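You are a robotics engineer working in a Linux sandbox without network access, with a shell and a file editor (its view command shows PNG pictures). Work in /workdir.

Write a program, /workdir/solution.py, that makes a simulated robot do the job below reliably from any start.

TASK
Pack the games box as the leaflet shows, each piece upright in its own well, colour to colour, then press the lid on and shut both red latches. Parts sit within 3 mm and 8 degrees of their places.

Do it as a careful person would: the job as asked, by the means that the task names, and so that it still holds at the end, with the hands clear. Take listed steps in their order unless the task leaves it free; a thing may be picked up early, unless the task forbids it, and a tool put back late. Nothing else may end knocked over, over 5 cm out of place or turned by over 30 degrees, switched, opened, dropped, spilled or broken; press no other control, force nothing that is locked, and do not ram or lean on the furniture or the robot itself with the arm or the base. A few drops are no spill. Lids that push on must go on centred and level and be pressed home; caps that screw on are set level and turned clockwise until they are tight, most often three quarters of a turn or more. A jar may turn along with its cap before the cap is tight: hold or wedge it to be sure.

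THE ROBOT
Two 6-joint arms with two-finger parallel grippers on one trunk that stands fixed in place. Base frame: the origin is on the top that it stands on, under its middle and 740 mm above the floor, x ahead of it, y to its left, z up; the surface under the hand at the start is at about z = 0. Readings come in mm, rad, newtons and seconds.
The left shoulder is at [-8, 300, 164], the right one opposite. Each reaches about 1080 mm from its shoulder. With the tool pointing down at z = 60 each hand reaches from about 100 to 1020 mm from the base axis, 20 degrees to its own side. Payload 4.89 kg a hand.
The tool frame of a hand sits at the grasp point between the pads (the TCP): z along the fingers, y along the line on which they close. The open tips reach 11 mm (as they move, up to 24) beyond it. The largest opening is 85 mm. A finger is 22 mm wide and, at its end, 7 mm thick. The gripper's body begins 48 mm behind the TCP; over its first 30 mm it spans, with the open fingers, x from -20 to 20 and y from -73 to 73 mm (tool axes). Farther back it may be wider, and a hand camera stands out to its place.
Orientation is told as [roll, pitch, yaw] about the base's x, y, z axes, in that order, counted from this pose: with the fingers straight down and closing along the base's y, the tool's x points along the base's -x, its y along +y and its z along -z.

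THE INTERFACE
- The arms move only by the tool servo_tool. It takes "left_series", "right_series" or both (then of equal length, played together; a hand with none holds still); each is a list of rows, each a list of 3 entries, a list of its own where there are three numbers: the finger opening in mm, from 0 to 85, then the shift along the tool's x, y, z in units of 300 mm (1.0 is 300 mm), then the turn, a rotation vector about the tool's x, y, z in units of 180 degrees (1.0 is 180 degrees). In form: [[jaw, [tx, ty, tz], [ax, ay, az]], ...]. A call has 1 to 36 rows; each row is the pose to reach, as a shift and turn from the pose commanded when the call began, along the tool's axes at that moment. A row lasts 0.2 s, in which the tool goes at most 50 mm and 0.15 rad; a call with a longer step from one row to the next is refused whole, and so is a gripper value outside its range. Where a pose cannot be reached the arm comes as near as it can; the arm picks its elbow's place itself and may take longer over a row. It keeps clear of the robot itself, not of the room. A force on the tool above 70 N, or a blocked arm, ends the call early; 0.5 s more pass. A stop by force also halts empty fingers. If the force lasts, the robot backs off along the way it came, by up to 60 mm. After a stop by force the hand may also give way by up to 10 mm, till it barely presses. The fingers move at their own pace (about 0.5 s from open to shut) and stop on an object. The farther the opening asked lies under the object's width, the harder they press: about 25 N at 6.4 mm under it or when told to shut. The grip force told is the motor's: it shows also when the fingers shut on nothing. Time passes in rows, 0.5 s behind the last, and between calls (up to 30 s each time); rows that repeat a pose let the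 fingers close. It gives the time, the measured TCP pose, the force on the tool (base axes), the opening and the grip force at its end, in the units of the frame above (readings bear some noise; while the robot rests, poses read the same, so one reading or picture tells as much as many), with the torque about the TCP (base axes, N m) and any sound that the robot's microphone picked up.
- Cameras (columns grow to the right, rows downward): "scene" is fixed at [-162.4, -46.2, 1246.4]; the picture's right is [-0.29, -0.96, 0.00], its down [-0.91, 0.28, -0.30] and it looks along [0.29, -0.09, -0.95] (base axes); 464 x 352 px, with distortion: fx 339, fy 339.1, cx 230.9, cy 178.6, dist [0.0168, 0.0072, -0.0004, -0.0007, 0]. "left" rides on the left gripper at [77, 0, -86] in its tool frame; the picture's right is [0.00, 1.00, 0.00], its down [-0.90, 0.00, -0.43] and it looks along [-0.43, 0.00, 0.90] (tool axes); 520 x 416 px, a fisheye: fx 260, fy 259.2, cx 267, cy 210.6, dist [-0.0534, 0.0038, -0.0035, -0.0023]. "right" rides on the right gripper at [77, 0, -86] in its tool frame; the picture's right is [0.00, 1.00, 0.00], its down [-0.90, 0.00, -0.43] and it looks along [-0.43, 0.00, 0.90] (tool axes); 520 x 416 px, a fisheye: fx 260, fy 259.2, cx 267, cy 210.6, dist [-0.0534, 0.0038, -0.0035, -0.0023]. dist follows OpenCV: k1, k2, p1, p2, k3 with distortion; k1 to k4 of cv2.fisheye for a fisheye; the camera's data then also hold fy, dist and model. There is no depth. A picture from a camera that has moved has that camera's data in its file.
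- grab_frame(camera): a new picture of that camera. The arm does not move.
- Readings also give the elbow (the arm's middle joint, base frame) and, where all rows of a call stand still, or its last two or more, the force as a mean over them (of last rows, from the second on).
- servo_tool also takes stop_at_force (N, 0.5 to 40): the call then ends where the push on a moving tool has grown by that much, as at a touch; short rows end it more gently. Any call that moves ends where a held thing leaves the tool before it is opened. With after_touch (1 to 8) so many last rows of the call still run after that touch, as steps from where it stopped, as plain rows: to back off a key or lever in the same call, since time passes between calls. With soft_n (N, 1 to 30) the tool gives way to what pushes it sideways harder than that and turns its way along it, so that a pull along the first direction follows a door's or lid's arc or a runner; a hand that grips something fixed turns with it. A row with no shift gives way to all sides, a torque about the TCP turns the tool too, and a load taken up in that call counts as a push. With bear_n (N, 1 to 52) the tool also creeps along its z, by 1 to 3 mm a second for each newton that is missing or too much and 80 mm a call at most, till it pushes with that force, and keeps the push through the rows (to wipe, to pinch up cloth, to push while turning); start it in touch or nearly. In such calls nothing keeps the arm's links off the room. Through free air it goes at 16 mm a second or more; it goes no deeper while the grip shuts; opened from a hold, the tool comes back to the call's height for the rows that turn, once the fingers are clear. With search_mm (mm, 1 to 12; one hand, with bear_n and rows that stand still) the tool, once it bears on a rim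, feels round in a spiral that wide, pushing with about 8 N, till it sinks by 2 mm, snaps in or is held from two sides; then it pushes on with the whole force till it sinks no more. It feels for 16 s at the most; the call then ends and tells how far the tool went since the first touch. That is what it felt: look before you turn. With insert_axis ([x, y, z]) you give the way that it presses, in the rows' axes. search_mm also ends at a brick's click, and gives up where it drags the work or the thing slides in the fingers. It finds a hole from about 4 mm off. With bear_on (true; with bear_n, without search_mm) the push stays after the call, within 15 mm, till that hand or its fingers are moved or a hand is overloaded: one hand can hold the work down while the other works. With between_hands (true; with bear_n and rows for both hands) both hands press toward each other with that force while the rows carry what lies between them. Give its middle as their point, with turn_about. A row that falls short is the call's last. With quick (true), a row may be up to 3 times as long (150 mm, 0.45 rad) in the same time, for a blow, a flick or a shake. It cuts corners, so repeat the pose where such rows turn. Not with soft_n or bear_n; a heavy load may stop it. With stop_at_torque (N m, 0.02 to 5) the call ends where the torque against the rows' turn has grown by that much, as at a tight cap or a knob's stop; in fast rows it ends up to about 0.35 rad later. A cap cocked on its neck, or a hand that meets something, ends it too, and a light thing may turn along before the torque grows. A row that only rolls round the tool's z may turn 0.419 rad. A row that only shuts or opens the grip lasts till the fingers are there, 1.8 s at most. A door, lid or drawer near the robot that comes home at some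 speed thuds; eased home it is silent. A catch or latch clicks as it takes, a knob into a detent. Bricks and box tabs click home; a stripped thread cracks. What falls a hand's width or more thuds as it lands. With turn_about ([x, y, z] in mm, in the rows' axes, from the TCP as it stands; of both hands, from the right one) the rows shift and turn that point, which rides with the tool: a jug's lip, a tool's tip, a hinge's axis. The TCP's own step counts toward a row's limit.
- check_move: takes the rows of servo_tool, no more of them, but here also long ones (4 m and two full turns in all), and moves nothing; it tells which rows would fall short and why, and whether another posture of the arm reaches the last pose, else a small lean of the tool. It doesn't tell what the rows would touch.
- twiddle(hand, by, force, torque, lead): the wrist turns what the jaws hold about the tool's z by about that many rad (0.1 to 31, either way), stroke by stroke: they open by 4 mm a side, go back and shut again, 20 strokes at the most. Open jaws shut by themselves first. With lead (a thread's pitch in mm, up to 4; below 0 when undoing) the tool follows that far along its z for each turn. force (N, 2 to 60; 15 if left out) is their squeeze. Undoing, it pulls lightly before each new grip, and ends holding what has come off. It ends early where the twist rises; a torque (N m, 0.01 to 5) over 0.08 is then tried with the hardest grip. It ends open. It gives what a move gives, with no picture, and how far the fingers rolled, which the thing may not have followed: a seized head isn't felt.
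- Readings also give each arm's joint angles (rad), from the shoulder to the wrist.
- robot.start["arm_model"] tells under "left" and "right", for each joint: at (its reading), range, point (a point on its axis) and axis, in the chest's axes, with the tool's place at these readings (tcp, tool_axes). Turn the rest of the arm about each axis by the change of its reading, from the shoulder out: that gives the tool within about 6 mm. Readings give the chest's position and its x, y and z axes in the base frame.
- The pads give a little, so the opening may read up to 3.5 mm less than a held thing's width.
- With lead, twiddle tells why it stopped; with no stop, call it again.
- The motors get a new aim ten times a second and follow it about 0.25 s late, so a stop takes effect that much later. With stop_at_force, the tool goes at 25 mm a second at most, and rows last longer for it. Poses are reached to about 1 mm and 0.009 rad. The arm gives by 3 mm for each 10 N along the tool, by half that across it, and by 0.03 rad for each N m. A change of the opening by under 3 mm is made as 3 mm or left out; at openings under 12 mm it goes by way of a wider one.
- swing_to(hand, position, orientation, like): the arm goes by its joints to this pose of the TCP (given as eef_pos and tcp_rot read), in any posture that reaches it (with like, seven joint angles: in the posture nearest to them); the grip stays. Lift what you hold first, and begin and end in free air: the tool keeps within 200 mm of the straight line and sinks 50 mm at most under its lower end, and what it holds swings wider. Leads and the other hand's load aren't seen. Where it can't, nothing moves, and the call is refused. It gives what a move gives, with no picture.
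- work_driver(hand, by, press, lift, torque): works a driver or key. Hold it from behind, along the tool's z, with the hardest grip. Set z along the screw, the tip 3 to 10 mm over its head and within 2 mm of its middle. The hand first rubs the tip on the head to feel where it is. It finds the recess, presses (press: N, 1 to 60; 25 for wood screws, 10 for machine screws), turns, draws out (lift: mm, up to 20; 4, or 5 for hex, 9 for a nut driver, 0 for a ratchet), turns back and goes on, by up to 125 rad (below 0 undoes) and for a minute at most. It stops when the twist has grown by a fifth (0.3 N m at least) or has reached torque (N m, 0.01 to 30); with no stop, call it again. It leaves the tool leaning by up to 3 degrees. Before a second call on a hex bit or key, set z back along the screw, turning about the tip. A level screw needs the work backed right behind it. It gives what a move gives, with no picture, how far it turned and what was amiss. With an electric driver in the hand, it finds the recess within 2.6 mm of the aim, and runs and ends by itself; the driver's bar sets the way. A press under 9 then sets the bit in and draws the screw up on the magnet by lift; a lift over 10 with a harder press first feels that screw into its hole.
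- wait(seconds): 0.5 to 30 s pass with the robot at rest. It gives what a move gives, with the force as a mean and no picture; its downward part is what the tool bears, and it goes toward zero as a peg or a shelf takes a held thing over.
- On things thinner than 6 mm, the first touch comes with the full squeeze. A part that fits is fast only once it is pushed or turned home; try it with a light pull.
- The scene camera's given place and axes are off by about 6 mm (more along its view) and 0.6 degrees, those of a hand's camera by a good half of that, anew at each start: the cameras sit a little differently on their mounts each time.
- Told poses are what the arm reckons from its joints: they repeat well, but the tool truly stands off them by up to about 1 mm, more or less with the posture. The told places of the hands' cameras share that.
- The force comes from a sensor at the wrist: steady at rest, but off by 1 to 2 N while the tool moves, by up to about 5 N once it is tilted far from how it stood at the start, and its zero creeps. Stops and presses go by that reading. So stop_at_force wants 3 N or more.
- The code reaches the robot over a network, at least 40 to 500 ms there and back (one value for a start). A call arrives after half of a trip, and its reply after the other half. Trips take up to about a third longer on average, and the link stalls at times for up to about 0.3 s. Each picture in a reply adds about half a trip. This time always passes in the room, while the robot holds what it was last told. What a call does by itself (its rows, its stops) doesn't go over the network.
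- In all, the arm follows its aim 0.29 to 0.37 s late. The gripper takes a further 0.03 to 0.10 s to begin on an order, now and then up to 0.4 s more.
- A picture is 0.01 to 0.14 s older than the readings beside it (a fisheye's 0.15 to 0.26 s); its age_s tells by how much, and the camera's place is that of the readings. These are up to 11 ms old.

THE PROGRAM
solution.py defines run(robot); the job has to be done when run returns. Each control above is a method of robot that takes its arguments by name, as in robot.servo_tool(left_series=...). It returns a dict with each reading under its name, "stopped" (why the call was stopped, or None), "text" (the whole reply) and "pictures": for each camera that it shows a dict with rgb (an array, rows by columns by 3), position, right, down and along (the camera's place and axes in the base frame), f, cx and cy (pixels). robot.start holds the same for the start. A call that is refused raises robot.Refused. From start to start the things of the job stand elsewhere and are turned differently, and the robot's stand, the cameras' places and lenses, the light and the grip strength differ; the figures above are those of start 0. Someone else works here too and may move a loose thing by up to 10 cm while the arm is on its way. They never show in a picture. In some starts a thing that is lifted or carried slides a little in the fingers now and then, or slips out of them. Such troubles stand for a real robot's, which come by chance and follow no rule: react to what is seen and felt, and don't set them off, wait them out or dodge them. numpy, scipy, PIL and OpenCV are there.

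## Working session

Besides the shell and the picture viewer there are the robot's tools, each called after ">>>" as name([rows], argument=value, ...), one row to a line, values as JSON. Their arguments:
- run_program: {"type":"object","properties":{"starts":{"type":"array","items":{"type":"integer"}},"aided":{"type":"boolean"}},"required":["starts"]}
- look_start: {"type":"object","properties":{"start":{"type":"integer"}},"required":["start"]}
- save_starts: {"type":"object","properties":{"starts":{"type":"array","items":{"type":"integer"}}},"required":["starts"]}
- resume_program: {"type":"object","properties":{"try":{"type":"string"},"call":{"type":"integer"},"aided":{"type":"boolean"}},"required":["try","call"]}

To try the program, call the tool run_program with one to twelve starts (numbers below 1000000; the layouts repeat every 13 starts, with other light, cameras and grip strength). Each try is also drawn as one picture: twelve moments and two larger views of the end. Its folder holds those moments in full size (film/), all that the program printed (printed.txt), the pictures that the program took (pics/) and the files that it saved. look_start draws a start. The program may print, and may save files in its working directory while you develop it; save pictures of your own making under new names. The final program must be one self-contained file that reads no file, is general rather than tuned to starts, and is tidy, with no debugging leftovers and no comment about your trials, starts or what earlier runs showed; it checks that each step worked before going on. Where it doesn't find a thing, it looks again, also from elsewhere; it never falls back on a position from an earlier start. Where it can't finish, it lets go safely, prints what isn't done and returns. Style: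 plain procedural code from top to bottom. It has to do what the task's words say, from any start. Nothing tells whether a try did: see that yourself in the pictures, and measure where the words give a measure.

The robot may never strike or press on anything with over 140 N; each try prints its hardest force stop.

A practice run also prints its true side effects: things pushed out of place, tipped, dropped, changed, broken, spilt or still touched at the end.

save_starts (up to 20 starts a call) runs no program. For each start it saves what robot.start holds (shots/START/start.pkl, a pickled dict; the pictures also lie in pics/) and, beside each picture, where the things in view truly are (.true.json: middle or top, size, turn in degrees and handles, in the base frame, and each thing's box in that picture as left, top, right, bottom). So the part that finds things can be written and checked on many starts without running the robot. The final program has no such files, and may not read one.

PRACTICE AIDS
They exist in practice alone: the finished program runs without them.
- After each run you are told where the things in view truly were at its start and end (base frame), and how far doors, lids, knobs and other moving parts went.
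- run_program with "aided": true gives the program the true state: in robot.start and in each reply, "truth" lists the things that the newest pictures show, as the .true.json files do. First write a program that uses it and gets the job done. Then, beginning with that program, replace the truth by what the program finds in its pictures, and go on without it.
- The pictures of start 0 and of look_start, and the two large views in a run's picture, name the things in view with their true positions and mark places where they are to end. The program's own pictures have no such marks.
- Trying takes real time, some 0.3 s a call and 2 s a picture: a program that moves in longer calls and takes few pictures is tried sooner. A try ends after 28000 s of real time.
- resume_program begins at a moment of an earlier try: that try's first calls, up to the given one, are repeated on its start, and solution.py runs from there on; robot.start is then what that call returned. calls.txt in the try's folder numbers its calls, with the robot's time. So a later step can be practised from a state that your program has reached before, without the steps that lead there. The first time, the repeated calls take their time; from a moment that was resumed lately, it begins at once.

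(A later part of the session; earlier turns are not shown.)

```bash
cd /workdir && cat src/p1_head.py src/p2_things.py && cat t54.py
```

```text
"""Pack the games box: insert, eleven pieces, lid and both latches.

Lengths are in mm and angles in degrees, in the robot's base frame. A hand's pose is
[x, y, z, yaw, lean, roll]: the fingers point down, turned by yaw about the vertical, leant about
the line on which they close and rolled across it. A thing's frame is (origin, axes).
"""
import re
from itertools import product

import cv2
import numpy as np
from scipy.ndimage import gaussian_filter1d
from scipy.optimize import least_squares
from scipy.spatial.transform import Rotation

# ---------------------------------------------------------------- the robot

SIDE = {"left": 1, "right": -1}
OTHER = {"left": "right", "right": "left"}
BASE = {"left": np.array([60.0, 420.0]), "right": np.array([60.0, -420.0])}
MAST = np.array([-40.0, 0.0])
SHOULDER_HEIGHT, ARM_OFFSET, WRIST_LINK, HAND_LENGTH = 164, 134, 100, 242
CAMERA_PLACE = np.array([77.0, 0.0, -86.0])
READY_HEADING, PARK_HEADING, PARK_RADIUS, PARK_HEIGHT = -10, 150, 420, 360
FAR_BOUND = 675
TABLE = np.array([[-56, -540], [FAR_BOUND, 540]])

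# Hand places (x, y, yaw) that overlook the table, and nearer ones for a search.
SURVEY = {"left": [(160, -180, -90), (400, -120, 0), (390, 300, 0)],
          "right": [(160, 170, 90), (420, 60, 0), (460, -300, 0)]}
SURVEY_HEIGHT = 320
SEARCH_PLACES = [(120, -220), (330, -350), (520, -280), (350, -100), (150, -60), (150, 190), (380, 130), (380, 370)]
HOVER, SPARE, RELEASE = 45, 15, 8
DARING, GOES, EXAMINATIONS = 30, 6, 14

# What is known at the moment: the last readings, the hand at work, the jaw orders, the
# corrections of the camera mounts, the frames of the things seen and what the hand carries.
state = {}


class Setback(Exception):
    """A step did not work out; the caller looks again and has another go."""


class OutOfReach(Setback):
    """The robot cannot follow a planned move; nothing has moved."""


# ---------------------------------------------------------------- geometry

def wrap(angle, period=360):
    return (angle + period / 2) % period - period / 2


def about_z(angle):
    return Rotation.from_euler("z", angle, degrees=True).as_matrix()


def flat_frame(x, y, z, yaw):
    return np.array([x, y, z], float), about_z(yaw)


def yaw_of(frame):
    return np.degrees(np.arctan2(frame[1][1, 0], frame[1][0, 0]))


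def to_base(frame, points):
    return frame[0] + np.asarray(points, float) @ frame[1].T


def to_local(frame, points):
    return (np.asarray(points, float) - frame[0]) @ frame[1]


def compose(outer, inner):
    return to_base(outer, inner[0]), outer[1] @ inner[1]


def relative(outer, frame):
    return to_local(outer, frame[0]), outer[1].T @ frame[1]


def turned(frame, angle):
    """The frame turned on the spot about the vertical."""
    return frame[0], about_z(angle) @ frame[1]


def tilt_of(frame):
    return np.degrees(np.arccos(np.clip(frame[1][2, 2], -1, 1)))


def hand_pose(x, y, z, yaw, lean=0):
    return np.array([x, y, z, yaw, lean, 0], float)


def tool_axes(poses):
    return Rotation.from_euler("xyz", np.asarray(poses)[..., :2:-1], degrees=True).as_matrix() * [-1, 1, -1]


def tool_frame(pose):
    return np.array(pose[:3], float), tool_axes(pose)


def pose_of(frame):
    place, axes = frame
    angles = [np.arctan2(-axes[..., 1, 0], -axes[..., 0, 0]), np.arcsin(axes[..., 2, 0].clip(-1, 1)),
              np.arctan2(axes[..., 2, 1], -axes[..., 2, 2])]
    return np.concatenate([place, np.degrees(np.stack(angles, -1))], -1)


def pose_for(goal, grip):
    """The pose of the hand that brings a thing, held in this frame of the tool, to the goal."""
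    return pose_of(compose(goal, relative(grip, flat_frame(0, 0, 0, 0))))


def shifted(pose, x=0.0, y=0.0, z=0.0):
    return np.asarray(pose, float) + [x, y, z, 0, 0, 0]


def solid(frame, middle, half, radius=0.0):
    """A prism in a frame; its plan is a rectangle with corners of that radius."""
    return to_base(frame, middle), frame[1], np.array(half, float), radius


def post(x, y, radius, bottom, top):
    return solid(flat_frame(x, y, 0, 0), [0, 0, (bottom + top) / 2],
                 [radius, radius, (top - bottom) / 2], radius)


def distance_to(solids, points):
    """Signed distance from each point to the nearest of the solids."""
    nearest = np.full(points.shape[:-1], 1e3)
    for middle, axes, half, radius in solids:
        q = np.abs((points - middle) @ axes) - half
        x, y, z = q[..., 0] + radius, q[..., 1] + radius, q[..., 2]
        plan = np.hypot(np.maximum(x, 0), np.maximum(y, 0)) + np.minimum(np.maximum(x, y), 0) - radius
        gap = np.hypot(np.maximum(plan, 0), np.maximum(z, 0)) + np.minimum(np.maximum(plan, z), 0)
        nearest = np.minimum(nearest, gap)
    return nearest


# ---------------------------------------------------------------- the things

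# Colours as two tints relative to the table top, with the least and the most brightness.
COLOURS = {
    "table": (0, 0, 0, 9), "wood": (0.06, 0.12, 0.25, 9), "brown": (0.23, 0.22, 0, 0.55),
    "white": (-0.05, -0.17, 0.45, 9), "pink": (0.025, -0.14, 0.5, 9), "red": (0.7, 0.35, 0.15, 9),
    "orange": (0.42, 0.57, 0.28, 9), "yellow": (0.15, 0.65, 0.3, 9), "lime": (-0.17, 0.91, 0.2, 9),
    "green": (-0.48, 0.04, 0.12, 9), "teal": (-0.54, -0.54, 0.2, 9), "blue": (-0.18, -0.78, 0.12, 9),
    "purple": (0.15, -0.63, 0.2, 9),
}
TINTS = np.array([[1, -1, 0], [1, 1, -2]]) / np.sqrt([[2], [6]])

# The pieces in the leaflet's order: kind, colour and the place of the well in the insert.
PIECES = {
    "first die": ("die", "white", (-82, 0)), "second die": ("die", "white", (82, 0)),
    "purple tub": ("tub", "purple", (45, 0)), "orange tub": ("tub", "orange", (-45, 0)),
    "blue pawn": ("pawn", "blue", (66, -47)), "green pawn": ("pawn", "green", (22, -47)),
    "yellow pawn": ("pawn", "yellow", (-22, -47)), "red pawn": ("pawn", "red", (-66, -47)),
    "shaker": ("shaker", "brown", (66, 44)), "timer": ("timer", "teal", (-70, 45)),
    "card pack": ("cards", "blue", (-4, 45)),
}
# Half length, half width, height and corner radius; the origin is the middle of the foot.
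SIZES = {
    "die": (11, 11, 22, 2), "tub": (13.5, 13.5, 34, 13.5), "pawn": (10, 10, 41, 10),
    "shaker": (17, 17, 40, 17), "timer": (12, 12, 42, 12), "cards": (31, 8, 42, 1),
    "insert": (104.5, 70, 14, 22), "box": (130, 92, 58, 40), "lid": (134, 96, 19, 42),
}
WELLS = {"die": (11.7, 11.7, 0), "tub": (13.6, 13.6, 13.6), "pawn": (10.5, 10.5, 10.5),
         "shaker": (17.7, 17.7, 17.7), "timer": (12.7, 12.7, 12.7), "cards": (31.8, 8.8, 0)}
RINGS = {"tub": 18, "pawn": 14.9}
SYMMETRY = {"die": 90, "cards": 180, "insert": 180, "lid": 180}
# How a thing is held: its width there, the height of the finger tips, and how far off its middle at most.
GRIPS = {"die": (22, 12.5, 11), "tub": (27, 16, 6), "pawn": (14, 15, 6), "shaker": (34, 18, 6),
         "timer": (24, 18, 6), "cards": (16, 18, 22), "insert": (12, 18, 0), "lid": (27, 10.2, 40)}
# By how much a fallen thing may be tipped over, and a piece also when it is propped up in the box.
TILTS = {"die": (0, 45), "tub": (0, 90, 180), "insert": (0, 12, 24), "lid": (0, 12, 24, 36)}
PROPPED_TILTS = {"die": (22,), "pawn": (30, 60, 120, 150), "tub": (30, 60, 120, 150)}
BOX_FLOOR, WELL_DEPTH, LID_SEAT, STRAP_HEIGHT = 4, 10, 45.5, 18.5
HINGE_X, HINGE_Z, LATCH_HALF_WIDTH, HOOK_HEIGHT, LATCH_OPEN = 137, 38, 43.4, 26.3, 118
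# The way of the finger tip's edge round a hinge while it shuts the latch: mm outward and upward.
LATCH_PATH = [(37, -32), (30.6, -32), (29.9, -26.4), (28.3, -20), (26.5, -14), (26, -8.3), (24.7, -2.8), (22.7, 2.4),
              (20, 7), (17, 11), (13.2, 14.3), (10, 16.4), (6, 18), (2.5, 18.7), (-0.5, 19)]
LEAFLET_HALF_WIDTH, LEAFLET_LENGTH, LEAFLET_SLOPE = 210, 297, 63
DISH_RADIUS, DISH_HEIGHT = 59, 32


def kind_of(name):
    return PIECES[name][0] if name in PIECES else name


def rounded(half_x, half_y, radius, *heights):
    """Points round a rectangle with rounded corners, at each of the heights."""
    angles = np.radians(np.concatenate([np.linspace(0, 90, 10) + 90 * k for k in range(4)]))
    corners = np.repeat([[1, 1], [-1, 1], [-1, -1], [1, -1]], 10, axis=0)
    plan = corners * [half_x - radius, half_y - radius] + radius * np.c_[np.cos(angles), np.sin(angles)]
    return np.vstack([np.c_[plan, np.full(len(plan), z)] for z in heights])


def disc(radius, *heights):
    return rounded(radius, radius, radius, *heights)


def sphere(radius, height):
    return np.vstack([disc(radius * np.cos(a), height + radius * np.sin(a)) for a in np.linspace(-1.4, 1.4, 11)])


def latch_frame(box, end, angle):
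    """The frame of a latch that stands open by the angle: on its hinge, x outward when shut."""
    hinge = compose(box, flat_frame(end * HINGE_X, 0, HINGE_Z, 90 - 90 * end))
    return compose(hinge, (np.zeros(3), Rotation.from_euler("y", angle, degrees=True).as_matrix()))


def parts_of(name):
    """The look of a thing, as convex parts: (points, colour, colour around it)."""
    kind = kind_of(name)
    if name in PIECES:
        shapes = {"die": [rounded(10.9, 10.9, 2, 1, 21.2)], "cards": [rounded(30.7, 7.8, 0, 1, 41.8)],
                  "tub": [disc(13.25, 27, 34), disc(13.3, 12.4, 24)], "shaker": [disc(16.9, 0.8, 40)],
                  "timer": [disc(11.3, 35, 42), disc(11.8, 2.5, 5)],
                  "pawn": [disc(9.6, 1, 12), disc(5.5, 12, 30), sphere(7, 33.8)]}
        return [(points, PIECES[name][1], "table") for points in shapes[kind]]
    if kind == "insert":
        parts = [(rounded(104.5, 70, 22, 0, 14), "wood", None)]
        for piece, (shape, colour, (x, y)) in PIECES.items():
            if shape in RINGS:
                parts.append((disc(RINGS[shape], 14) + [x, y, 0], colour, "wood"))
            if piece not in state["packed"]:
                parts.append((rounded(*WELLS[shape], 14) + [x, y, 0], "shade", "wood"))
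        return parts
    if kind == "box":
        latch = [[x, s * LATCH_HALF_WIDTH, z] for x, z in ((1.5, -2.5), (2.8, 25.8), (-14.6, 26.6)) for s in (-1, 1)]
        hinges = [latch_frame(flat_frame(0, 0, 0, 0), end, LATCH_OPEN) for end in (-1, 1)]
        latches = [(to_base(hinge, latch), "red", "table") for hinge in hinges]
        return [(rounded(128.8, 90.9, 40, 45, 58), "white", "table"), *latches]
    if kind == "lid":
        return [(rounded(132.7, 94.9, 42.5, 8, 18.6), "pink", "table"),
                (rounded(57.6, 13.2, 0, 15, 17.1), "red", "pink")]
    if kind == "leaflet":
        slope = np.array([np.cos(np.radians(LEAFLET_SLOPE)), 0, np.sin(np.radians(LEAFLET_SLOPE))])
        borders = [((0.94, 1), 130), ((-1, -0.94), 130), ((-1, 1), 14)]
        return [(np.array([up * slope + [0, LEAFLET_HALF_WIDTH * side, 0] for up in (0, top) for side in sides]),
                 "white", "table") for sides, top in borders]
    return [(sphere(33, 38), "lime", "table")]


def balls_of(name):
    """Balls [x, y, z, radius] in a thing's frame that line its sides."""
    half_x, half_y, height, corner = SIZES[kind_of(name)]
    radius = min(half_x, half_y, height / 2)
    levels = np.linspace(radius, height - radius, int(np.ceil(height / radius)) - 1)
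    ring = rounded(half_x - radius, half_y - radius, max(corner - radius, 0), 0)
    ring = np.vstack([ring, ring[:1]])
    along = np.append(0, np.cumsum(np.linalg.norm(np.diff(ring, axis=0), axis=1)))
    stations = np.linspace(0, along[-1], int(along[-1] / max(radius, 14)) + 1, endpoint=False)
    plan = np.c_[np.interp(stations, along, ring[:, 0]), np.interp(stations, along, ring[:, 1])]
    return np.array([[x, y, z, radius + (corner < radius) * 2] for x, y in plan for z in levels])


def solids_of(name, frame):
    """What the hand has to keep clear of."""
    if name == "leaflet":
        sheet = compose(frame, (np.zeros(3), Rotation.from_euler("y", 90 - LEAFLET_SLOPE, degrees=True).as_matrix()))
        return [solid(sheet, [60, 0, LEAFLET_LENGTH / 2], [60, LEAFLET_HALF_WIDTH, LEAFLET_LENGTH / 2])]
    if name == "ball":
        return [post(*frame[0][:2], DISH_RADIUS, 0, DISH_HEIGHT), post(*frame[0][:2], 42, 0, 73)]
    half_x, half_y, height, corner = SIZES[kind_of(name)]
    if name == "box":
        return [part for s in (-1, 1) for part in (
            solid(frame, [0, s * (half_y - 5), height - 9], [half_x, 5, 9]),
            solid(frame, [s * (half_x - 5), 0, height - 9], [5, half_y, 9]),
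            solid(frame, [0, s * (half_y - 9), 20], [half_x - 8, 4, 20]),
            solid(frame, [s * (half_x - 10), 0, 20], [5, half_y - 8, 20]),
            solid(frame, [s * (HINGE_X + 12), 0, HINGE_Z - 5], [19, LATCH_HALF_WIDTH, 9]))]
    if name == "insert":
        return [solid(frame, [0, 0, 2], [half_x, half_y, 2], corner), solid(frame, [0, 0, 26], [15, 6, 12])]
    if kind_of(name) == "pawn":
        return [solid(frame, [0, 0, 7], [half_x, half_y, 7], corner), solid(frame, [0, 0, 27], [7.5, 7.5, 14], 7.5)]
    return [solid(frame, [0, 0, height / 2], [half_x, half_y, height / 2], corner)]


def half_sizes(name):
    return np.multiply(SIZES[kind_of(name)][:3], [1, 1, 0.5])


def middle_of(name, frame):
    return to_base(frame, half_sizes(name) * [0, 0, 1])


def resting_frame(half, place, axes):
    return place + [0, 0, np.abs(axes[2]) @ half] - half[2] * axes[:, 2], axes


def resting_frames(name, place, tilt, step, spins=(0, 90, 180, 270)):
    """Frames in which a thing, tipped over by that angle, rests on the place."""
    angles = [[spin, tilt, yaw] for spin in (spins if tilt % 180 else [0]) for yaw in range(0, 360, step)]
    stances = Rotation.from_euler("zyz", angles, degrees=True).as_matrix()
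    return [resting_frame(half_sizes(name), place, axes) for axes in stances]


def well_frame(name):
    return compose(frame_of("insert"), flat_frame(*PIECES[name][2], SIZES["insert"][2] - WELL_DEPTH, 0))


def frame_of(name):
    """Where a thing is now, as far as is known."""
    if name == state["held"]:
        return compose(measured_frame(state["hand"]), state["grip"])
    return well_frame(name) if name in state["packed"] else state["things"][name]


def obstacles(*without):
    return [part for name in state["things"] if name != state["held"] and name not in without
            for part in solids_of(name, frame_of(name))]


def moved_balls(frame, balls):
    return np.c_[to_base(frame, balls[:, :3]), balls[:, 3]]


def carried_balls():
    return state["held"] and moved_balls(state["grip"], balls_of(state["held"]))
from vt import *
for d in sorted(sum((glob.glob('runs/%s_*'%p) for p in sys.argv[1:]),[])):
    run=d[5:]; o=[]
    for i in range(nlooks(run)):
        v=getlook(run,i)
        if v['tag']=='look_over<observe' and frame_of('insert')[0][2]>2 and frame_of('lid')[0][2]<3 and 'lid' not in state['upset']:
            if 'cards' in state['things']: state['things']['card pack']=state['things'].pop('cards'); state['packed']=['card pack' if p=='cards' else p for p in state['packed']]
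            b,sb,_=fit([v],'box',frame_of('box')); n,sn,_=fit([v],'insert',frame_of('insert')); r=relative(b,n)
            o.append('%s%d(%4.1f,%4.1f,%4.1f)'%(v['hand'][0],len(state['packed']),*r[0][:2],yaw_of(r)))
    print(run[4:],*o)
```

```bash
cd /workdir && ls runs | tail -15 && ls runs/054_start113 && tail -30 runs/054_start113/printed.txt | cut -c1-250; sed -n 30,130p src/p6_hold.py
```

```text
051_start112
052_start104
053_start104
054_start113
054_start114
054_start115
054_start116
054_start117
054_start118
054_start119
054_start120
054_start121
054_start122
054_start123
054_start125
calls.txt
film
film.png
log.txt
look000.pkl
look001.pkl
look002.pkl
look003.pkl
look004.pkl
look005.pkl
look006.pkl
look007.pkl
look008.pkl
look009.pkl
look010.pkl
look011.pkl
look012.pkl
look013.pkl
look014.pkl
look015.pkl
look016.pkl
look017.pkl
look018.pkl
look019.pkl
look020.pkl
look021.pkl
look022.pkl
look023.pkl
look024.pkl
look025.pkl
look026.pkl
look027.pkl
look028.pkl
look029.pkl
look030.pkl
look031.pkl
look032.pkl
look033.pkl
look034.pkl
look035.pkl
look036.pkl
look037.pkl
look038.pkl
look039.pkl
look040.pkl
look041.pkl
look042.pkl
look043.pkl
look044.pkl
look045.pkl
look046.pkl
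look047.pkl
look048.pkl
look049.pkl
look050.pkl
look051.pkl
look052.pkl
look053.pkl
look054.pkl
look055.pkl
look056.pkl
look057.pkl
look058.pkl
look059.pkl
look060.pkl
pics
printed.txt
solution.py
The box is packed, its lid is on and both latches are shut.
cpu 111 looks 61 calls 508
    use_hand(robot, hand)
    for x, y, yaw in SURVEY[hand]:
        travel(robot, hand, hand_pose(x, y, SURVEY_HEIGHT, yaw, 15), heights=[SURVEY_HEIGHT])
        yield look(robot, hand)


def search(robot, name):
    """Look for a thing round its last known place, then all over the table."""
    hand, views = state["hand"], []
    if name in state["things"]:
        for pose in viewpoints(hand, frame_of(name)[0], 220, measured_pose(hand)[3] + np.array([0, 120, -120])):
            travel(robot, hand, pose, opening=70)
            views.append(look(robot, hand))
            if find(name, views):
                return
    for hand in (hand, OTHER[hand]):
        use_hand(robot, hand)
        stops = np.array([hand_pose(x, y, 200, yaw, 10) for x, y in SEARCH_PLACES for yaw in (0, 90, -90, 180)])
        rooms = np.where(stops[:, 1] * SIDE[hand] < 200, clearance(hand, stops, state["jaw"][hand], obstacles()), 0)
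        for choices, room in zip(stops.reshape(-1, 4, 6), rooms.reshape(-1, 4)):
            if room.max() > 15:
                travel(robot, hand, choices[np.argmax(room > 15)])
                views.append(look(robot, hand))
                if find(name, views[-2:]):
                    return
    raise Setback(f"the {name} is nowhere to be seen")


def stands_round(hand, name):
    """Clear poses with a plain view of a thing, in the order of their yaws; close ones, if there are enough."""
    middle, stands = middle_of(name, frame_of(name)), {}
    close = [(70, 50), (100, 50), (130, 50)] if name in PIECES else [(190, 50)]
    for height, back in close + [(130, 0), (130, 110), (150, -40), (220, 0), (220, 130)]:
        if (height, back) not in close and len(stands) > 5:
            break
        for pose in viewpoints(hand, middle, height, np.arange(0, 360, 15), back=back):
            camera = to_base(tool_frame(pose), CAMERA_PLACE)
            if name not in PIECES or open_line(middle + [0, 0, 8], camera, obstacles(name)):
                stands.setdefault(pose[3], unwound(hand, pose))
    return sorted(stands.values(), key=lambda pose: pose[3])


def examine(robot, name):
    """Find a thing that may have fallen or been moved, and learn from several sides how it lies."""
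    state["examined"].append(name)
    if state["examined"].count(name) > EXAMINATIONS:
        raise Setback(f"the {name} cannot be put right")
    search(robot, name)
    hand = hand_for(name)
    if not stands_round(hand, name):
        hand = OTHER[hand]
    stands, views = stands_round(hand, name), []
    if not stands:
        raise Setback(f"no clear view of the {name}")
    bring_in(robot, hand)
    for index in np.unique((np.arange(0.5, 4) * len(stands) / 4).astype(int)):
        travel(robot, hand, stands[index], opening=70)
        views.append(look(robot, hand))
    if not find_fallen(name, views, within=45):
        raise Setback(f"it is not clear how the {name} lies")


def observe(robot, hand, name):
    """Get an exact frame of the insert, box or lid, wherever it now is. Returns the view."""
    for _ in range(3):
        bring_in(robot, hand)
        believed = frame_of(name)
        view = look_over(robot, hand, name)
        if not seen_again(view, name):
            search(robot, name)
        elif gap_between(believed, frame_of(name)) < 15:
            state["upset"].discard(name)
            return view
    raise Setback(f"the {name} could not be measured")


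def bring_in(robot, hand):
    """Put a hand to work; the first time, learn how its camera sits from views of the insert."""
    use_hand(robot, hand)
    if hand in state["calibrated"]:
        return
    insert = frame_of("insert")
    yaws = arm_directions(hand, insert[0])[0] + np.arange(-120, 121, 20)
    around = viewpoints(hand, insert[0], 135, yaws)
    if len(around) < 4:
        raise Setback(f"the {hand} hand cannot look at the insert")
    sides = [viewpoints(hand, insert[0], 135, [around[len(around) // 2][3]], aside) for aside in (-40, 40)]
    views = []
    for pose in np.vstack([around[0], *sides, around[-1]]):
        travel(robot, hand, pose, opening=70)
        views.append(look(robot, hand))
    mount, insert, support = mount_from(views, insert)
    if support < 0.55 or np.linalg.norm(mount[:3]) > 25:
        search(robot, "insert")
        raise Setback(f"the {hand} camera's views of the insert disagree")
    state["mount"][hand], state["things"]["insert"] = mount, insert
    state["calibrated"].add(hand)


# ---------------------------------------------------------------- taking and setting down
```

```bash
cd /workdir && timeout 550 python t54.py 054
```

```text
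start113 r0( 0.1, 1.5,-0.1) r11(-0.4, 1.8,-0.2) l11(-0.0, 1.7,-0.3) l11( 0.1, 1.6,-0.3)
start114 r0( 0.4,-0.0, 0.1) l11(-0.5, 1.9,-0.1) r11(-0.4, 1.9,-0.1) l11(-0.5, 1.8,-0.1)
start115 r0(-1.2, 0.6,-0.0) l11(-1.5, 0.4, 0.1) r11(-1.6, 0.6, 0.2) l11(-1.5, 0.5, 0.1)
start116 r0(-0.8,-0.0, 0.2) r11( 0.2,-0.4,-0.1) l11( 0.3,-0.6,-0.1) l11( 0.4,-0.7,-0.1)
start117 r0( 0.6,-0.8,-0.2) r11( 0.1,-1.1,-0.0) l11( 0.2,-1.1,-0.0) l11( 0.2,-1.1,-0.0)
start118 r0(-0.5,-0.0, 0.2) r11( 0.4, 0.5,-0.4) l11( 0.2, 0.0,-0.3) l11( 0.2,-0.1,-0.3)
start119 r0(-0.4,-0.2, 0.2) l11(-0.5, 0.1, 0.2) r11(-0.2, 0.0, 0.1) l11(-0.3,-0.0, 0.2)
start120 r0(-0.2, 0.2,-0.1) r11(-0.8,-0.9, 0.1) l11(-0.5,-0.9, 0.0) l11(-0.6,-0.9, 0.1)
start121 r0(-0.8,-0.3,-0.0) r11( 0.0, 0.6, 0.1) l11(-0.1, 0.5, 0.1) l11(-0.1, 0.4, 0.1)
start122 r0( 0.0,-0.3,-0.1) l11( 0.5,-0.2,-0.2) r11( 0.5, 0.0,-0.3) l11( 0.5,-0.2,-0.3)
start123 r0( 0.2,-1.0,-0.2) l11(-0.3,-0.8,-0.1) r11( 0.2,-0.9,-0.1) r11( 0.2,-0.9,-0.1)
start125 r0(-0.8,-0.1, 0.2) l11(-1.6, 0.3, 0.1) r11(-1.4, 0.4, 0.1) l11(-1.7, 0.3, 0.1)
```

```bash
cd /workdir && cat src/p5_move.py && sed -n 130,160p src/p6_hold.py && cat res.sh e32.py && grep -n "def seen_again" -A22 src/p3_see.py && grep -n "def gap_between" -A4 src/*.py
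```

```text
# ---------------------------------------------------------------- moving

def measured_frame(hand):
    reading = state["reading"]
    axes = Rotation.from_euler("xyz", reading[hand + "_tcp_rot"]).as_matrix() * [-1, 1, -1]
    return reading[hand + "_eef_pos"] + state["bias"][hand], axes


def measured_pose(hand):
    return unwound(hand, pose_of(measured_frame(hand)))


def measured_width(hand):
    return state["reading"][hand + "_width"]


def rows_for(hand, poses):
    place, axes = measured_frame(hand)
    shifts = (poses[:, :3] - place) @ axes / 300
    turns = Rotation.from_matrix(axes.T @ tool_axes(poses)).as_rotvec() / np.pi
    return [[state["jaw"][hand], shift.tolist(), turn.tolist()] for shift, turn in zip(shifts, turns)]


def note_packed(name):
    state["packed"].append(name)
    state["upset"].discard(name)


def note_astray(name):
    state["things"][name] = well_frame(name)
    state["packed"].remove(name)
    state["upset"].add(name)


def note_fall():
    """The held thing has left the fingers; it has to be looked for from here on."""
    name, frame = state["held"], frame_of(state["held"])
    state["things"][name] = flat_frame(*frame[0][:2], min(frame[0][2], 0 if name in PIECES else 58), yaw_of(frame))
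    state["upset"].add(name)
    state["held"] = None
    raise Setback(f"the {name} slipped out of the fingers")


def play(robot, hand, poses, checked=True, **options):
    """Run through the poses, one a row. Returns why the robot stopped early, or None."""
    poses = np.atleast_2d(poses)
    while len(poses):
        too_far = np.abs(poses[:36, 3:] - poses[0, 3:]).sum(1) > 165
        count = np.argmax(too_far) if too_far.any() else 36
        series = {hand + "_series": rows_for(hand, poses[:count])}
        short = checked and re.search(r"fall short: row (\d+)", robot.check_move(**series)["text"])
        if short:
            state["barred"][hand].append(poses[int(short[1]) - 1])
            raise OutOfReach(f"the {hand} arm cannot go that way")
        state["reading"] = robot.servo_tool(**series, **options)
        stopped = state["reading"]["stopped"]
        if state["held"] and ("left the tool" in (stopped or "") or measured_width(hand) < 6):
            note_fall()
        if stopped:
            return stopped
        poses = poses[count:]
    return None


def slide(robot, hand, goal, step=30, **options):
    """Go straight to a pose nearby."""
    start = measured_pose(hand)
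    goal = np.array(goal, float)
    goal[3] = start[3] + wrap(goal[3] - start[3])
    return play(robot, hand, in_steps([start, goal], step), **options)


def settle(robot, hand, goal, tolerance=0.35, tries=4):
    """Creep up on a pose: the joints stick a little, so one move seldom lands exactly."""
    for _ in range(tries):
        miss = measured_pose(hand) - goal
        if np.hypot(miss[0], miss[1]) < tolerance and abs(miss[2]) < 1 and abs(wrap(miss[3])) < 0.6:
            return
        slide(robot, hand, goal, checked=False)


def set_jaw(robot, hand, opening):
    state["jaw"][hand] = float(opening)
    still = [state["jaw"][hand], [0, 0, 0], [0, 0, 0]]
    state["reading"] = robot.servo_tool(**{hand + "_series": [still, still]})


def travel(robot, hand, goal, opening=None, **route_options):
    """Go to a pose by a clear route, with what the hand carries."""
    if opening is not None:
        state["jaw"][hand] = float(opening)
    width = max(state["jaw"][hand], measured_width(hand))
    start, solids, load = measured_pose(hand), obstacles(), carried_balls()
    route, room = best_route(hand, start, goal, width, solids, load, **route_options)
    at_ends = margins(hand, [start, goal], width, solids, load)[2]
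    if room < min(*at_ends, 3) - 3:
        hub = sweep_pose(hand, READY_HEADING)
        legs, rooms = zip(*(best_route(hand, a, b, width, solids, load) for a, b in ((start, hub), (hub, goal))))
        if min(rooms) > room:
            route, room = np.vstack(legs), min(rooms)
    if room < min(at_ends[0], 0) - 6:
        raise Setback("no clear route")
    stopped = play(robot, hand, np.vstack([route, route[-1]]))
    if stopped or np.linalg.norm(measured_pose(hand)[:3] - goal[:3]) > 6:
        raise Setback(f"the {hand} hand did not arrive: {stopped}")


def sweep_pose(hand, heading):
    """The drawn-in pose of an arm that points this far to its own side."""
    place = about_z(SIDE[hand] * heading) @ [PARK_RADIUS, -SIDE[hand] * ARM_OFFSET, 0]
    return hand_pose(*(place[:2] + BASE[hand]), PARK_HEIGHT, SIDE[hand] * heading)


def heading_of(hand):
    """How far an arm points to its own side."""
    return wrap(SIDE[hand] * arm_directions(hand, measured_pose(hand)[:3])[0] - 60) + 60


def sweep(robot, headings):
    """Swing drawn-in arms round their bases. Returns why the robot stopped early, or None."""
    poses = {hand: [sweep_pose(hand, step) for step in np.linspace(heading_of(hand), heading, 28)]
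             for hand, heading in headings.items()}
    state["reading"] = robot.servo_tool(**{hand + "_series": rows_for(hand, np.array(poses[hand])) for hand in poses})
    return state["reading"]["stopped"]


def use_hand(robot, hand):
    """Only one arm is over the table at a time; the other waits behind its base."""
    if state["hand"] == hand:
        return
    other = OTHER[hand]
    travel(robot, other, sweep_pose(other, max(heading_of(other), READY_HEADING)))
    if state["hand"] is None:
        sweep(robot, {other: PARK_HEADING})
    elif sweep(robot, {other: PARK_HEADING, hand: READY_HEADING}):
        sweep(robot, {other: READY_HEADING, hand: PARK_HEADING})
        raise Setback("the arms could not change places")
    state["hand"] = hand

def alike_frames(name, frame):
    """The frames in which a thing fills the same place."""
    return [turned(frame, turn) for turn in range(0, 360, SYMMETRY.get(kind_of(name), 15))]


def width_across(name, axis):
    """How wide a thing is between fingers that close along one of its own axes."""
    if axis == 2 or axis == 0 and name == "card pack":
        return 2 * half_sizes(name)[axis]
    return GRIPS[kind_of(name)][0]


def bearing_of(name, grip):
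    """How nearly the fingers close along each of a held thing's axes."""
    x, y, z = np.abs(grip[1][1])
    return np.array([x, y, z] if kind_of(name) in SYMMETRY else [0, np.hypot(x, y), z])


def is_askew(name, grip):
    return name in PIECES and bearing_of(name, grip).max() < 0.95


def width_in(name, grip):
    bearing = bearing_of(name, grip)
    return 2 * bearing @ half_sizes(name) if is_askew(name, grip) else width_across(name, bearing.argmax())


def grips_from_above(name):
    """The ways to take a thing from its top: (pose, width, what speaks against it)."""
    _, tips, leeway = GRIPS[kind_of(name)]
#!/bin/bash
# res.sh RUN LOOK experiment.py : experiment defines go(robot)
cd /workdir; python - "$@" <<'P'
import sys,pickle,glob,base64,zlib
d=pickle.load(open(glob.glob(f'runs/{sys.argv[1]}*')[0]+'/look%03d.pkl'%int(sys.argv[2]),'rb'))
print('call',d['calls'],d['tag'])
open('/tmp/res.py','w').write(open(sys.argv[3]).read()+'''
def _run(robot):
    import base64,zlib
    state.update(_pk.loads(zlib.decompress(base64.b64decode(%r)))); state['reading']=robot.start; state.setdefault('examined',[]); _C[0]=%d
    go(robot)
'''%(base64.b64encode(zlib.compress(pickle.dumps(d['state']))),d['calls']))
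P
./mk.sh /tmp/res.py
def go(robot):
    state['daring']=0; state['upset'].add('second die'); state['jaw']['right']=70.0
    print(state['packed'],state['hand'],frame_of('second die')[0])
    print(attempt(robot,pack_piece,'second die'))
451:def seen_again(view, name):
452-    """Correct a thing's frame by a close view, also if it was moved. Tells whether it shows."""
453-    if name in PIECES:
454-        return piece_seen_again(view, name)
455-    believed = frame_of(name)
456-    for searched in (False, True):
457-        if searched and not find_large(name, [view]):
458-            break
459-        frame, support, edges = fit([view], name, frame_of(name))
460-        if support > (0.6 if searched or gap_between(frame, believed) > 1.5 else 0.4) and len(edges[0][0]) > 80:
461-            state["things"][name] = frame
462-            return True
463-    state["things"][name] = believed
464-    return False
465-
466-
467-def label_end(view):
468-    """-1 or 1: the end of the empty box that bears the pale green label."""
469-    patch = np.stack(np.broadcast_arrays(*np.meshgrid(np.arange(60, 81), np.arange(-14, 15)), 2), -1)
470-    ends = [colours_at(view, pixels(view, to_base(frame_of("box"), patch * [end, 1, 1]))).mean((0, 1))
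471-            for end in (-1, 1)]
472-    return -1 if ends[0][0] / ends[0][1] < ends[1][0] / ends[1][1] else 1
src/p3_see.py:291:def gap_between(a, b):
src/p3_see.py-292-    return np.linalg.norm(a[0][:2] - b[0][:2])
src/p3_see.py-293-
src/p3_see.py-294-
src/p3_see.py-295-def find_piece(name, views):
```

```bash
cd /workdir && cat dev.py | head -60; cat ed.py; cat vt.py | head -50; tail -32 runs/054_start114/log.txt | cut -c1-200
```

```text
# ======== development tail
import pickle as _pk, traceback as _tb, time as _time
np.set_printoptions(suppress=True,precision=1,linewidth=200)
_N=[0]; _T=[]
def _log(*a):
    with open('log.txt','a') as f: _print('%5.0f'%state['reading']['clock'],*a,file=f)
_print=print
def print(*a):
    import sys
    if sys.exc_info()[1] is not None and not isinstance(sys.exc_info()[1],Setback): _print(_tb.format_exc()[-350:])
    _print(*a); _log(*a,'L%d C%d'%(_N[0]-1,_C[0]))
def _fs(f): return '(%.1f,%.1f,%.1f,%.1f)'%(*f[0],yaw_of(f))
_look=look
def look(robot,hand):
    import sys
    v=_look(robot,hand); tag=sys._getframe(1).f_code.co_name+'<'+sys._getframe(2).f_code.co_name
    st={k:x for k,x in state.items() if k!='reading'}; st['reading']={k:x for k,x in state['reading'].items() if k!='pictures'}
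    _pk.dump(dict(view=dict(v,rgb=v['rgb'].astype(np.uint8)),state=st,tag=tag,truth=_T[-1] if _T else None,calls=_C[0]),open('look%03d.pkl'%_N[0],'wb')); _N[0]+=1
    return v
_C=[0]
class _R:
    def __init__(s,r): s.r=r; s.Refused=r.Refused; s.start=r.start
    def __getattr__(s,k):
        def f(**kw):
            _C[0]+=1; o=getattr(s.r,k)(**kw)
            if o.get('truth') and k=='grab_frame': _T.append(o['truth'])
            if k=='check_move' and 'fall short: row' in o['text']: _log('      short',o['text'][o['text'].index('fall short'):][:160],'at',measured_pose(state['hand'] or 'left'))
            if o.get('heard'): _log('      heard',o['heard'],'call',_C[0])
            if o.get('stopped') and 'changed by as much' not in o['stopped']: _log('      stopped',o['stopped'][:150],'call',_C[0])
            if 'search_mm' in kw: _log('      search:',[l for l in o['text'].split('\n') if 'touch' in l or 'search' in l or 'felt' in l][:1])
            return o
        return f
def _wrap(name,fmt):
    f=globals()[name]
    def g(*a,**k):
        r=f(*a,**k); s=fmt(r,*a,**k)
        if s: _log(name,s)
        return r
    globals()[name]=g
_wrap('examine',lambda r,robot,n:'%s %s tilt %.0f L%d C%d'%(n,middle_of(n,frame_of(n)),tilt_of(frame_of(n)),_N[0]-1,_C[0]))
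_wrap('mount_from',lambda r,*a:'%s %s q%.2f'%(r[0][:3],np.degrees(r[0][3:]).round(2).tolist(),r[2]))
_wrap('take',lambda r,robot,name,*a:'%s %s %s w%.1f dx%.1f L%d C%d'%(name,r,measured_pose(r),measured_width(r),state['grip'][0][0],_N[0]-1,_C[0]))
_wrap('lower',lambda r,robot,hand,pose,*a,**k:'%.1f at %s miss %s L%d'%(r,pose,(measured_pose(hand)-pose)[:2],_N[0]-1))
_wrap('latch_state',lambda r,v,e:'%d %s L%d C%d'%(e,r,_N[0]-1,_C[0]))
_wrap('press_lid',lambda r,*a:'C%d'%_C[0])
_wrap('snap_latch',lambda r,robot,e:'%d C%d'%(e,_C[0]))
_wrap('search',lambda r,robot,n:'%s %s L%d'%(n,_fs(frame_of(n)),_N[0]-1))
_wrap('drag_box',lambda r,robot,s:'%s'%s)
_wrap('find_everything',lambda r,*a:' '.join('%s(%.0f,%.0f)'%(n.replace(' pawn','P').replace(' tub','T'),*f[0][:2]) for n,f in state['things'].items()))
_wrap('push_free',lambda r,robot,n:'%s C%d'%(n,_C[0]))
_wrap('in_the_way',lambda r,n:'%s: %s'%(n,r))
_run=run
def run(robot):
    t=_time.process_time()
    try: _run(_R(robot))
    except Exception: print(_tb.format_exc()[-900:])
    print('cpu %.0f looks %d calls %d'%(_time.process_time()-t,_N[0],_C[0]))
def sub(f,old,new,cnt=1):
    f='/workdir/src/'+{1:'p1_head',2:'p2_things',3:'p3_see',4:'p4_plan',5:'p5_move',6:'p6_hold',7:'p7_job'}[f]+'.py'
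    s=open(f).read(); assert old in s,(f,old); open(f,'w').write(s.replace(old,new) if cnt==0 else s.replace(old,new,cnt))
def func(f,name,new):
    import re
    f='/workdir/src/'+{1:'p1_head',2:'p2_things',3:'p3_see',4:'p4_plan',5:'p5_move',6:'p6_hold',7:'p7_job'}[f]+'.py'
    s=open(f).read(); a=s.index('def %s('%name); m=re.search(r'\n\n\n(?=\S)',s[a:]); b=a+m.start() if m else len(s.rstrip('\n'))
    open(f,'w').write(s[:a]+new.strip('\n')+s[b:] if new.strip() else s[:a].rstrip('\n')+s[b:])
import pickle,time,sys,glob
exec(''.join(open(f).read() for f in sorted(glob.glob('/workdir/src/p[1-9]_*.py'))))
from cam import sheet
np.set_printoptions(suppress=True,precision=2,linewidth=200)
def fresh():
    state.clear(); state.update(hand='right', held=None, things={}, packed=[], table={}, calibrated=set(),barred={h:[] for h in SIDE},upset=set(),daring=0,examined=[],origins={},jaw=dict.fromkeys(SIDE, 85.0), pictures=dict.fromkeys(SIDE, 0),bias={hand: np.zeros(3) for hand in SIDE}, mount={hand: np.zeros(6) for hand in SIDE})
def mkview(sh):
    pic=sh['pic']; b=hand_balls(sh['width']); b[:,:3]=to_base((sh['p'],sh['R']),b[:,:3])
    return dict(pic,rgb=pic['rgb'].astype(np.float32),axes=np.array([pic['right'],pic['down'],pic['along']]),hand=sh['hand'],balls=b,tag=sh['tag'],truth=sh['truth'],tool=(sh['p'],sh['R']))
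def load(S):
    fresh(); V=[mkview(s) for s in S]
    for h in SIDE:
        vs=[v for v in V if v['hand']==h and v['tag']=='survey'] or [v for v in V if v['hand']==h]
        if vs: state['table'][h]=table_colour(vs)
    return V
def getlook(run,i):
    d=pickle.load(open(glob.glob(f'/workdir/runs/{run}*')[0]+'/look%03d.pkl'%i,'rb')); fresh(); state.update(d["state"])
    return dict(d['view'],rgb=d['view']['rgb'].astype(np.float32),tag=d['tag'],truth=d['truth'],calls=d['calls'])
def nlooks(run): return len(glob.glob(glob.glob(f'/workdir/runs/{run}*')[0]+'/look*.pkl'))
def rgb(v,g=1.2): return np.clip(v['rgb']*g,0,255).astype(np.uint8)
def draw(view,name,frame,sc=3,edges=None,pad=14,im=None):
    if edges is None: edges=find_edges(view,name,frame,2)
    u=pixels(view,to_base(frame,edges[0]))
    big=cv2.resize(np.clip(view['rgb']*1.3,0,255).astype(np.uint8),None,fx=sc,fy=sc,interpolation=cv2.INTER_CUBIC)
    m=edge_misses(view,frame,edges)
    for p,w,e,pl in zip(u,edges[3],m,edges[2]):
        c=(0,255,0) if (w>.2 and abs(e)<.8) else ((255,255,0) if w>.2 else (255,0,255))
        cv2.circle(big,tuple(np.round(((p+.5)*sc-.5)*16).astype(int)),12 if sc>2 else 8,c,-1,cv2.LINE_AA,4)
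    if not len(u): return big
    a=np.maximum((u.min(0)-pad)*sc,0).astype(int); b=((u.max(0)+pad)*sc).astype(int)
    return big[a[1]:b[1],a[0]:b[0]]
TN={'insert':'wooden insert','box':'games box','lid':'games box lid','leaflet':'games box leaflet','ball':'tennis ball','die':'die','tub':'counter tub','pawn':'pawn','shaker':'dice shaker','timer':'sand timer','cards':'card pack'}
  421 take blue pawn right [ 206.  -369.1   41.1   45.1   29.9   -0.2] w14.1 dx-16.9 L36 C263
  444 lower -0.7 at [245.4 -48.2  49.1  46.3  30.   -0. ] miss [-0.1  0.4] L38
  469 take green pawn right [ 262.6 -243.6   39.6   45.    -0.2   -0.2] w14.1 dx-0.5 L40 C297
  485 lower -0.4 at [ 242.    -7.1   47.6 -163.7    0.     0. ] miss [-0.1 -0.4] L41
  506 take yellow pawn right [ 100.9 -162.9   40.3  194.8   -0.2    0.2] w14.1 dx-0.2 L43 C321
  519 lower -0.6 at [240.7  36.8  48.3 166.3   0.    0. ] miss [0.3 0.4] L44
  538 take red pawn right [ 58.9 -68.9  40.3 149.9   0.3  -0.3] w14.1 dx-0.4 L46 C345
  554 lower -0.6 at [239.8  80.8  48.3 136.2   0.    0. ] miss [0.1 0.2] L47
  575 take shaker right [ 312.5 -206.7   41.1  134.7   -0.1   -0.3] w34.1 dx0.1 L49 C370
  596 lower -0.6 at [333.6 -48.8  49.1 -28.8   0.    0. ] miss [-0. -0.] L50
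  617 take timer right [  13.2 -231.1   43.   -60.3  -11.9    0.5] w23.5 dx7.1 L52 C401
  634 lower 8.0 at [330.4  85.4  51.   61.3 -12.   -0. ] miss [-0.4 -0.6] L53
  658 take card pack right [ 231.3 -175.2   42.3   83.7   -0.     0. ] w16.1 dx-0.1 L55 C435
  675 lower -0.8 at [333.1  20.5  50.3  91.2   0.    0. ] miss [-0.2  0.2] L56
  742 take lid left [312.2 321.8  34.4   4.   -0.    0.3] w26.8 dx0.3 L61 C484
  755       heard snap call 497
  760 lower -1.2 at [287.2  16.   80.8  91.4   0.2   0.3] miss [-0.4 -0. ] L62
  771 press_lid C504
  776 latch_state 1 open L63 C508
  776 latch_state -1 open L63 C508
  797 latch_state 1 open L64 C521
  797 latch_state -1 raised L64 C521
  807 snap_latch -1 C527
  812 latch_state 1 open L65 C531
  812 latch_state -1 shut L65 C531
  838 latch_state 1 raised L66 C546
  838 latch_state -1 shut L66 C546
  849 snap_latch 1 C552
  854 latch_state 1 shut L67 C556
  854 latch_state -1 shut L67 C556
  857 The box is packed, its lid is on and both latches are shut. L67 C558
  857 cpu 102 looks 68 calls 558 L67 C558
```

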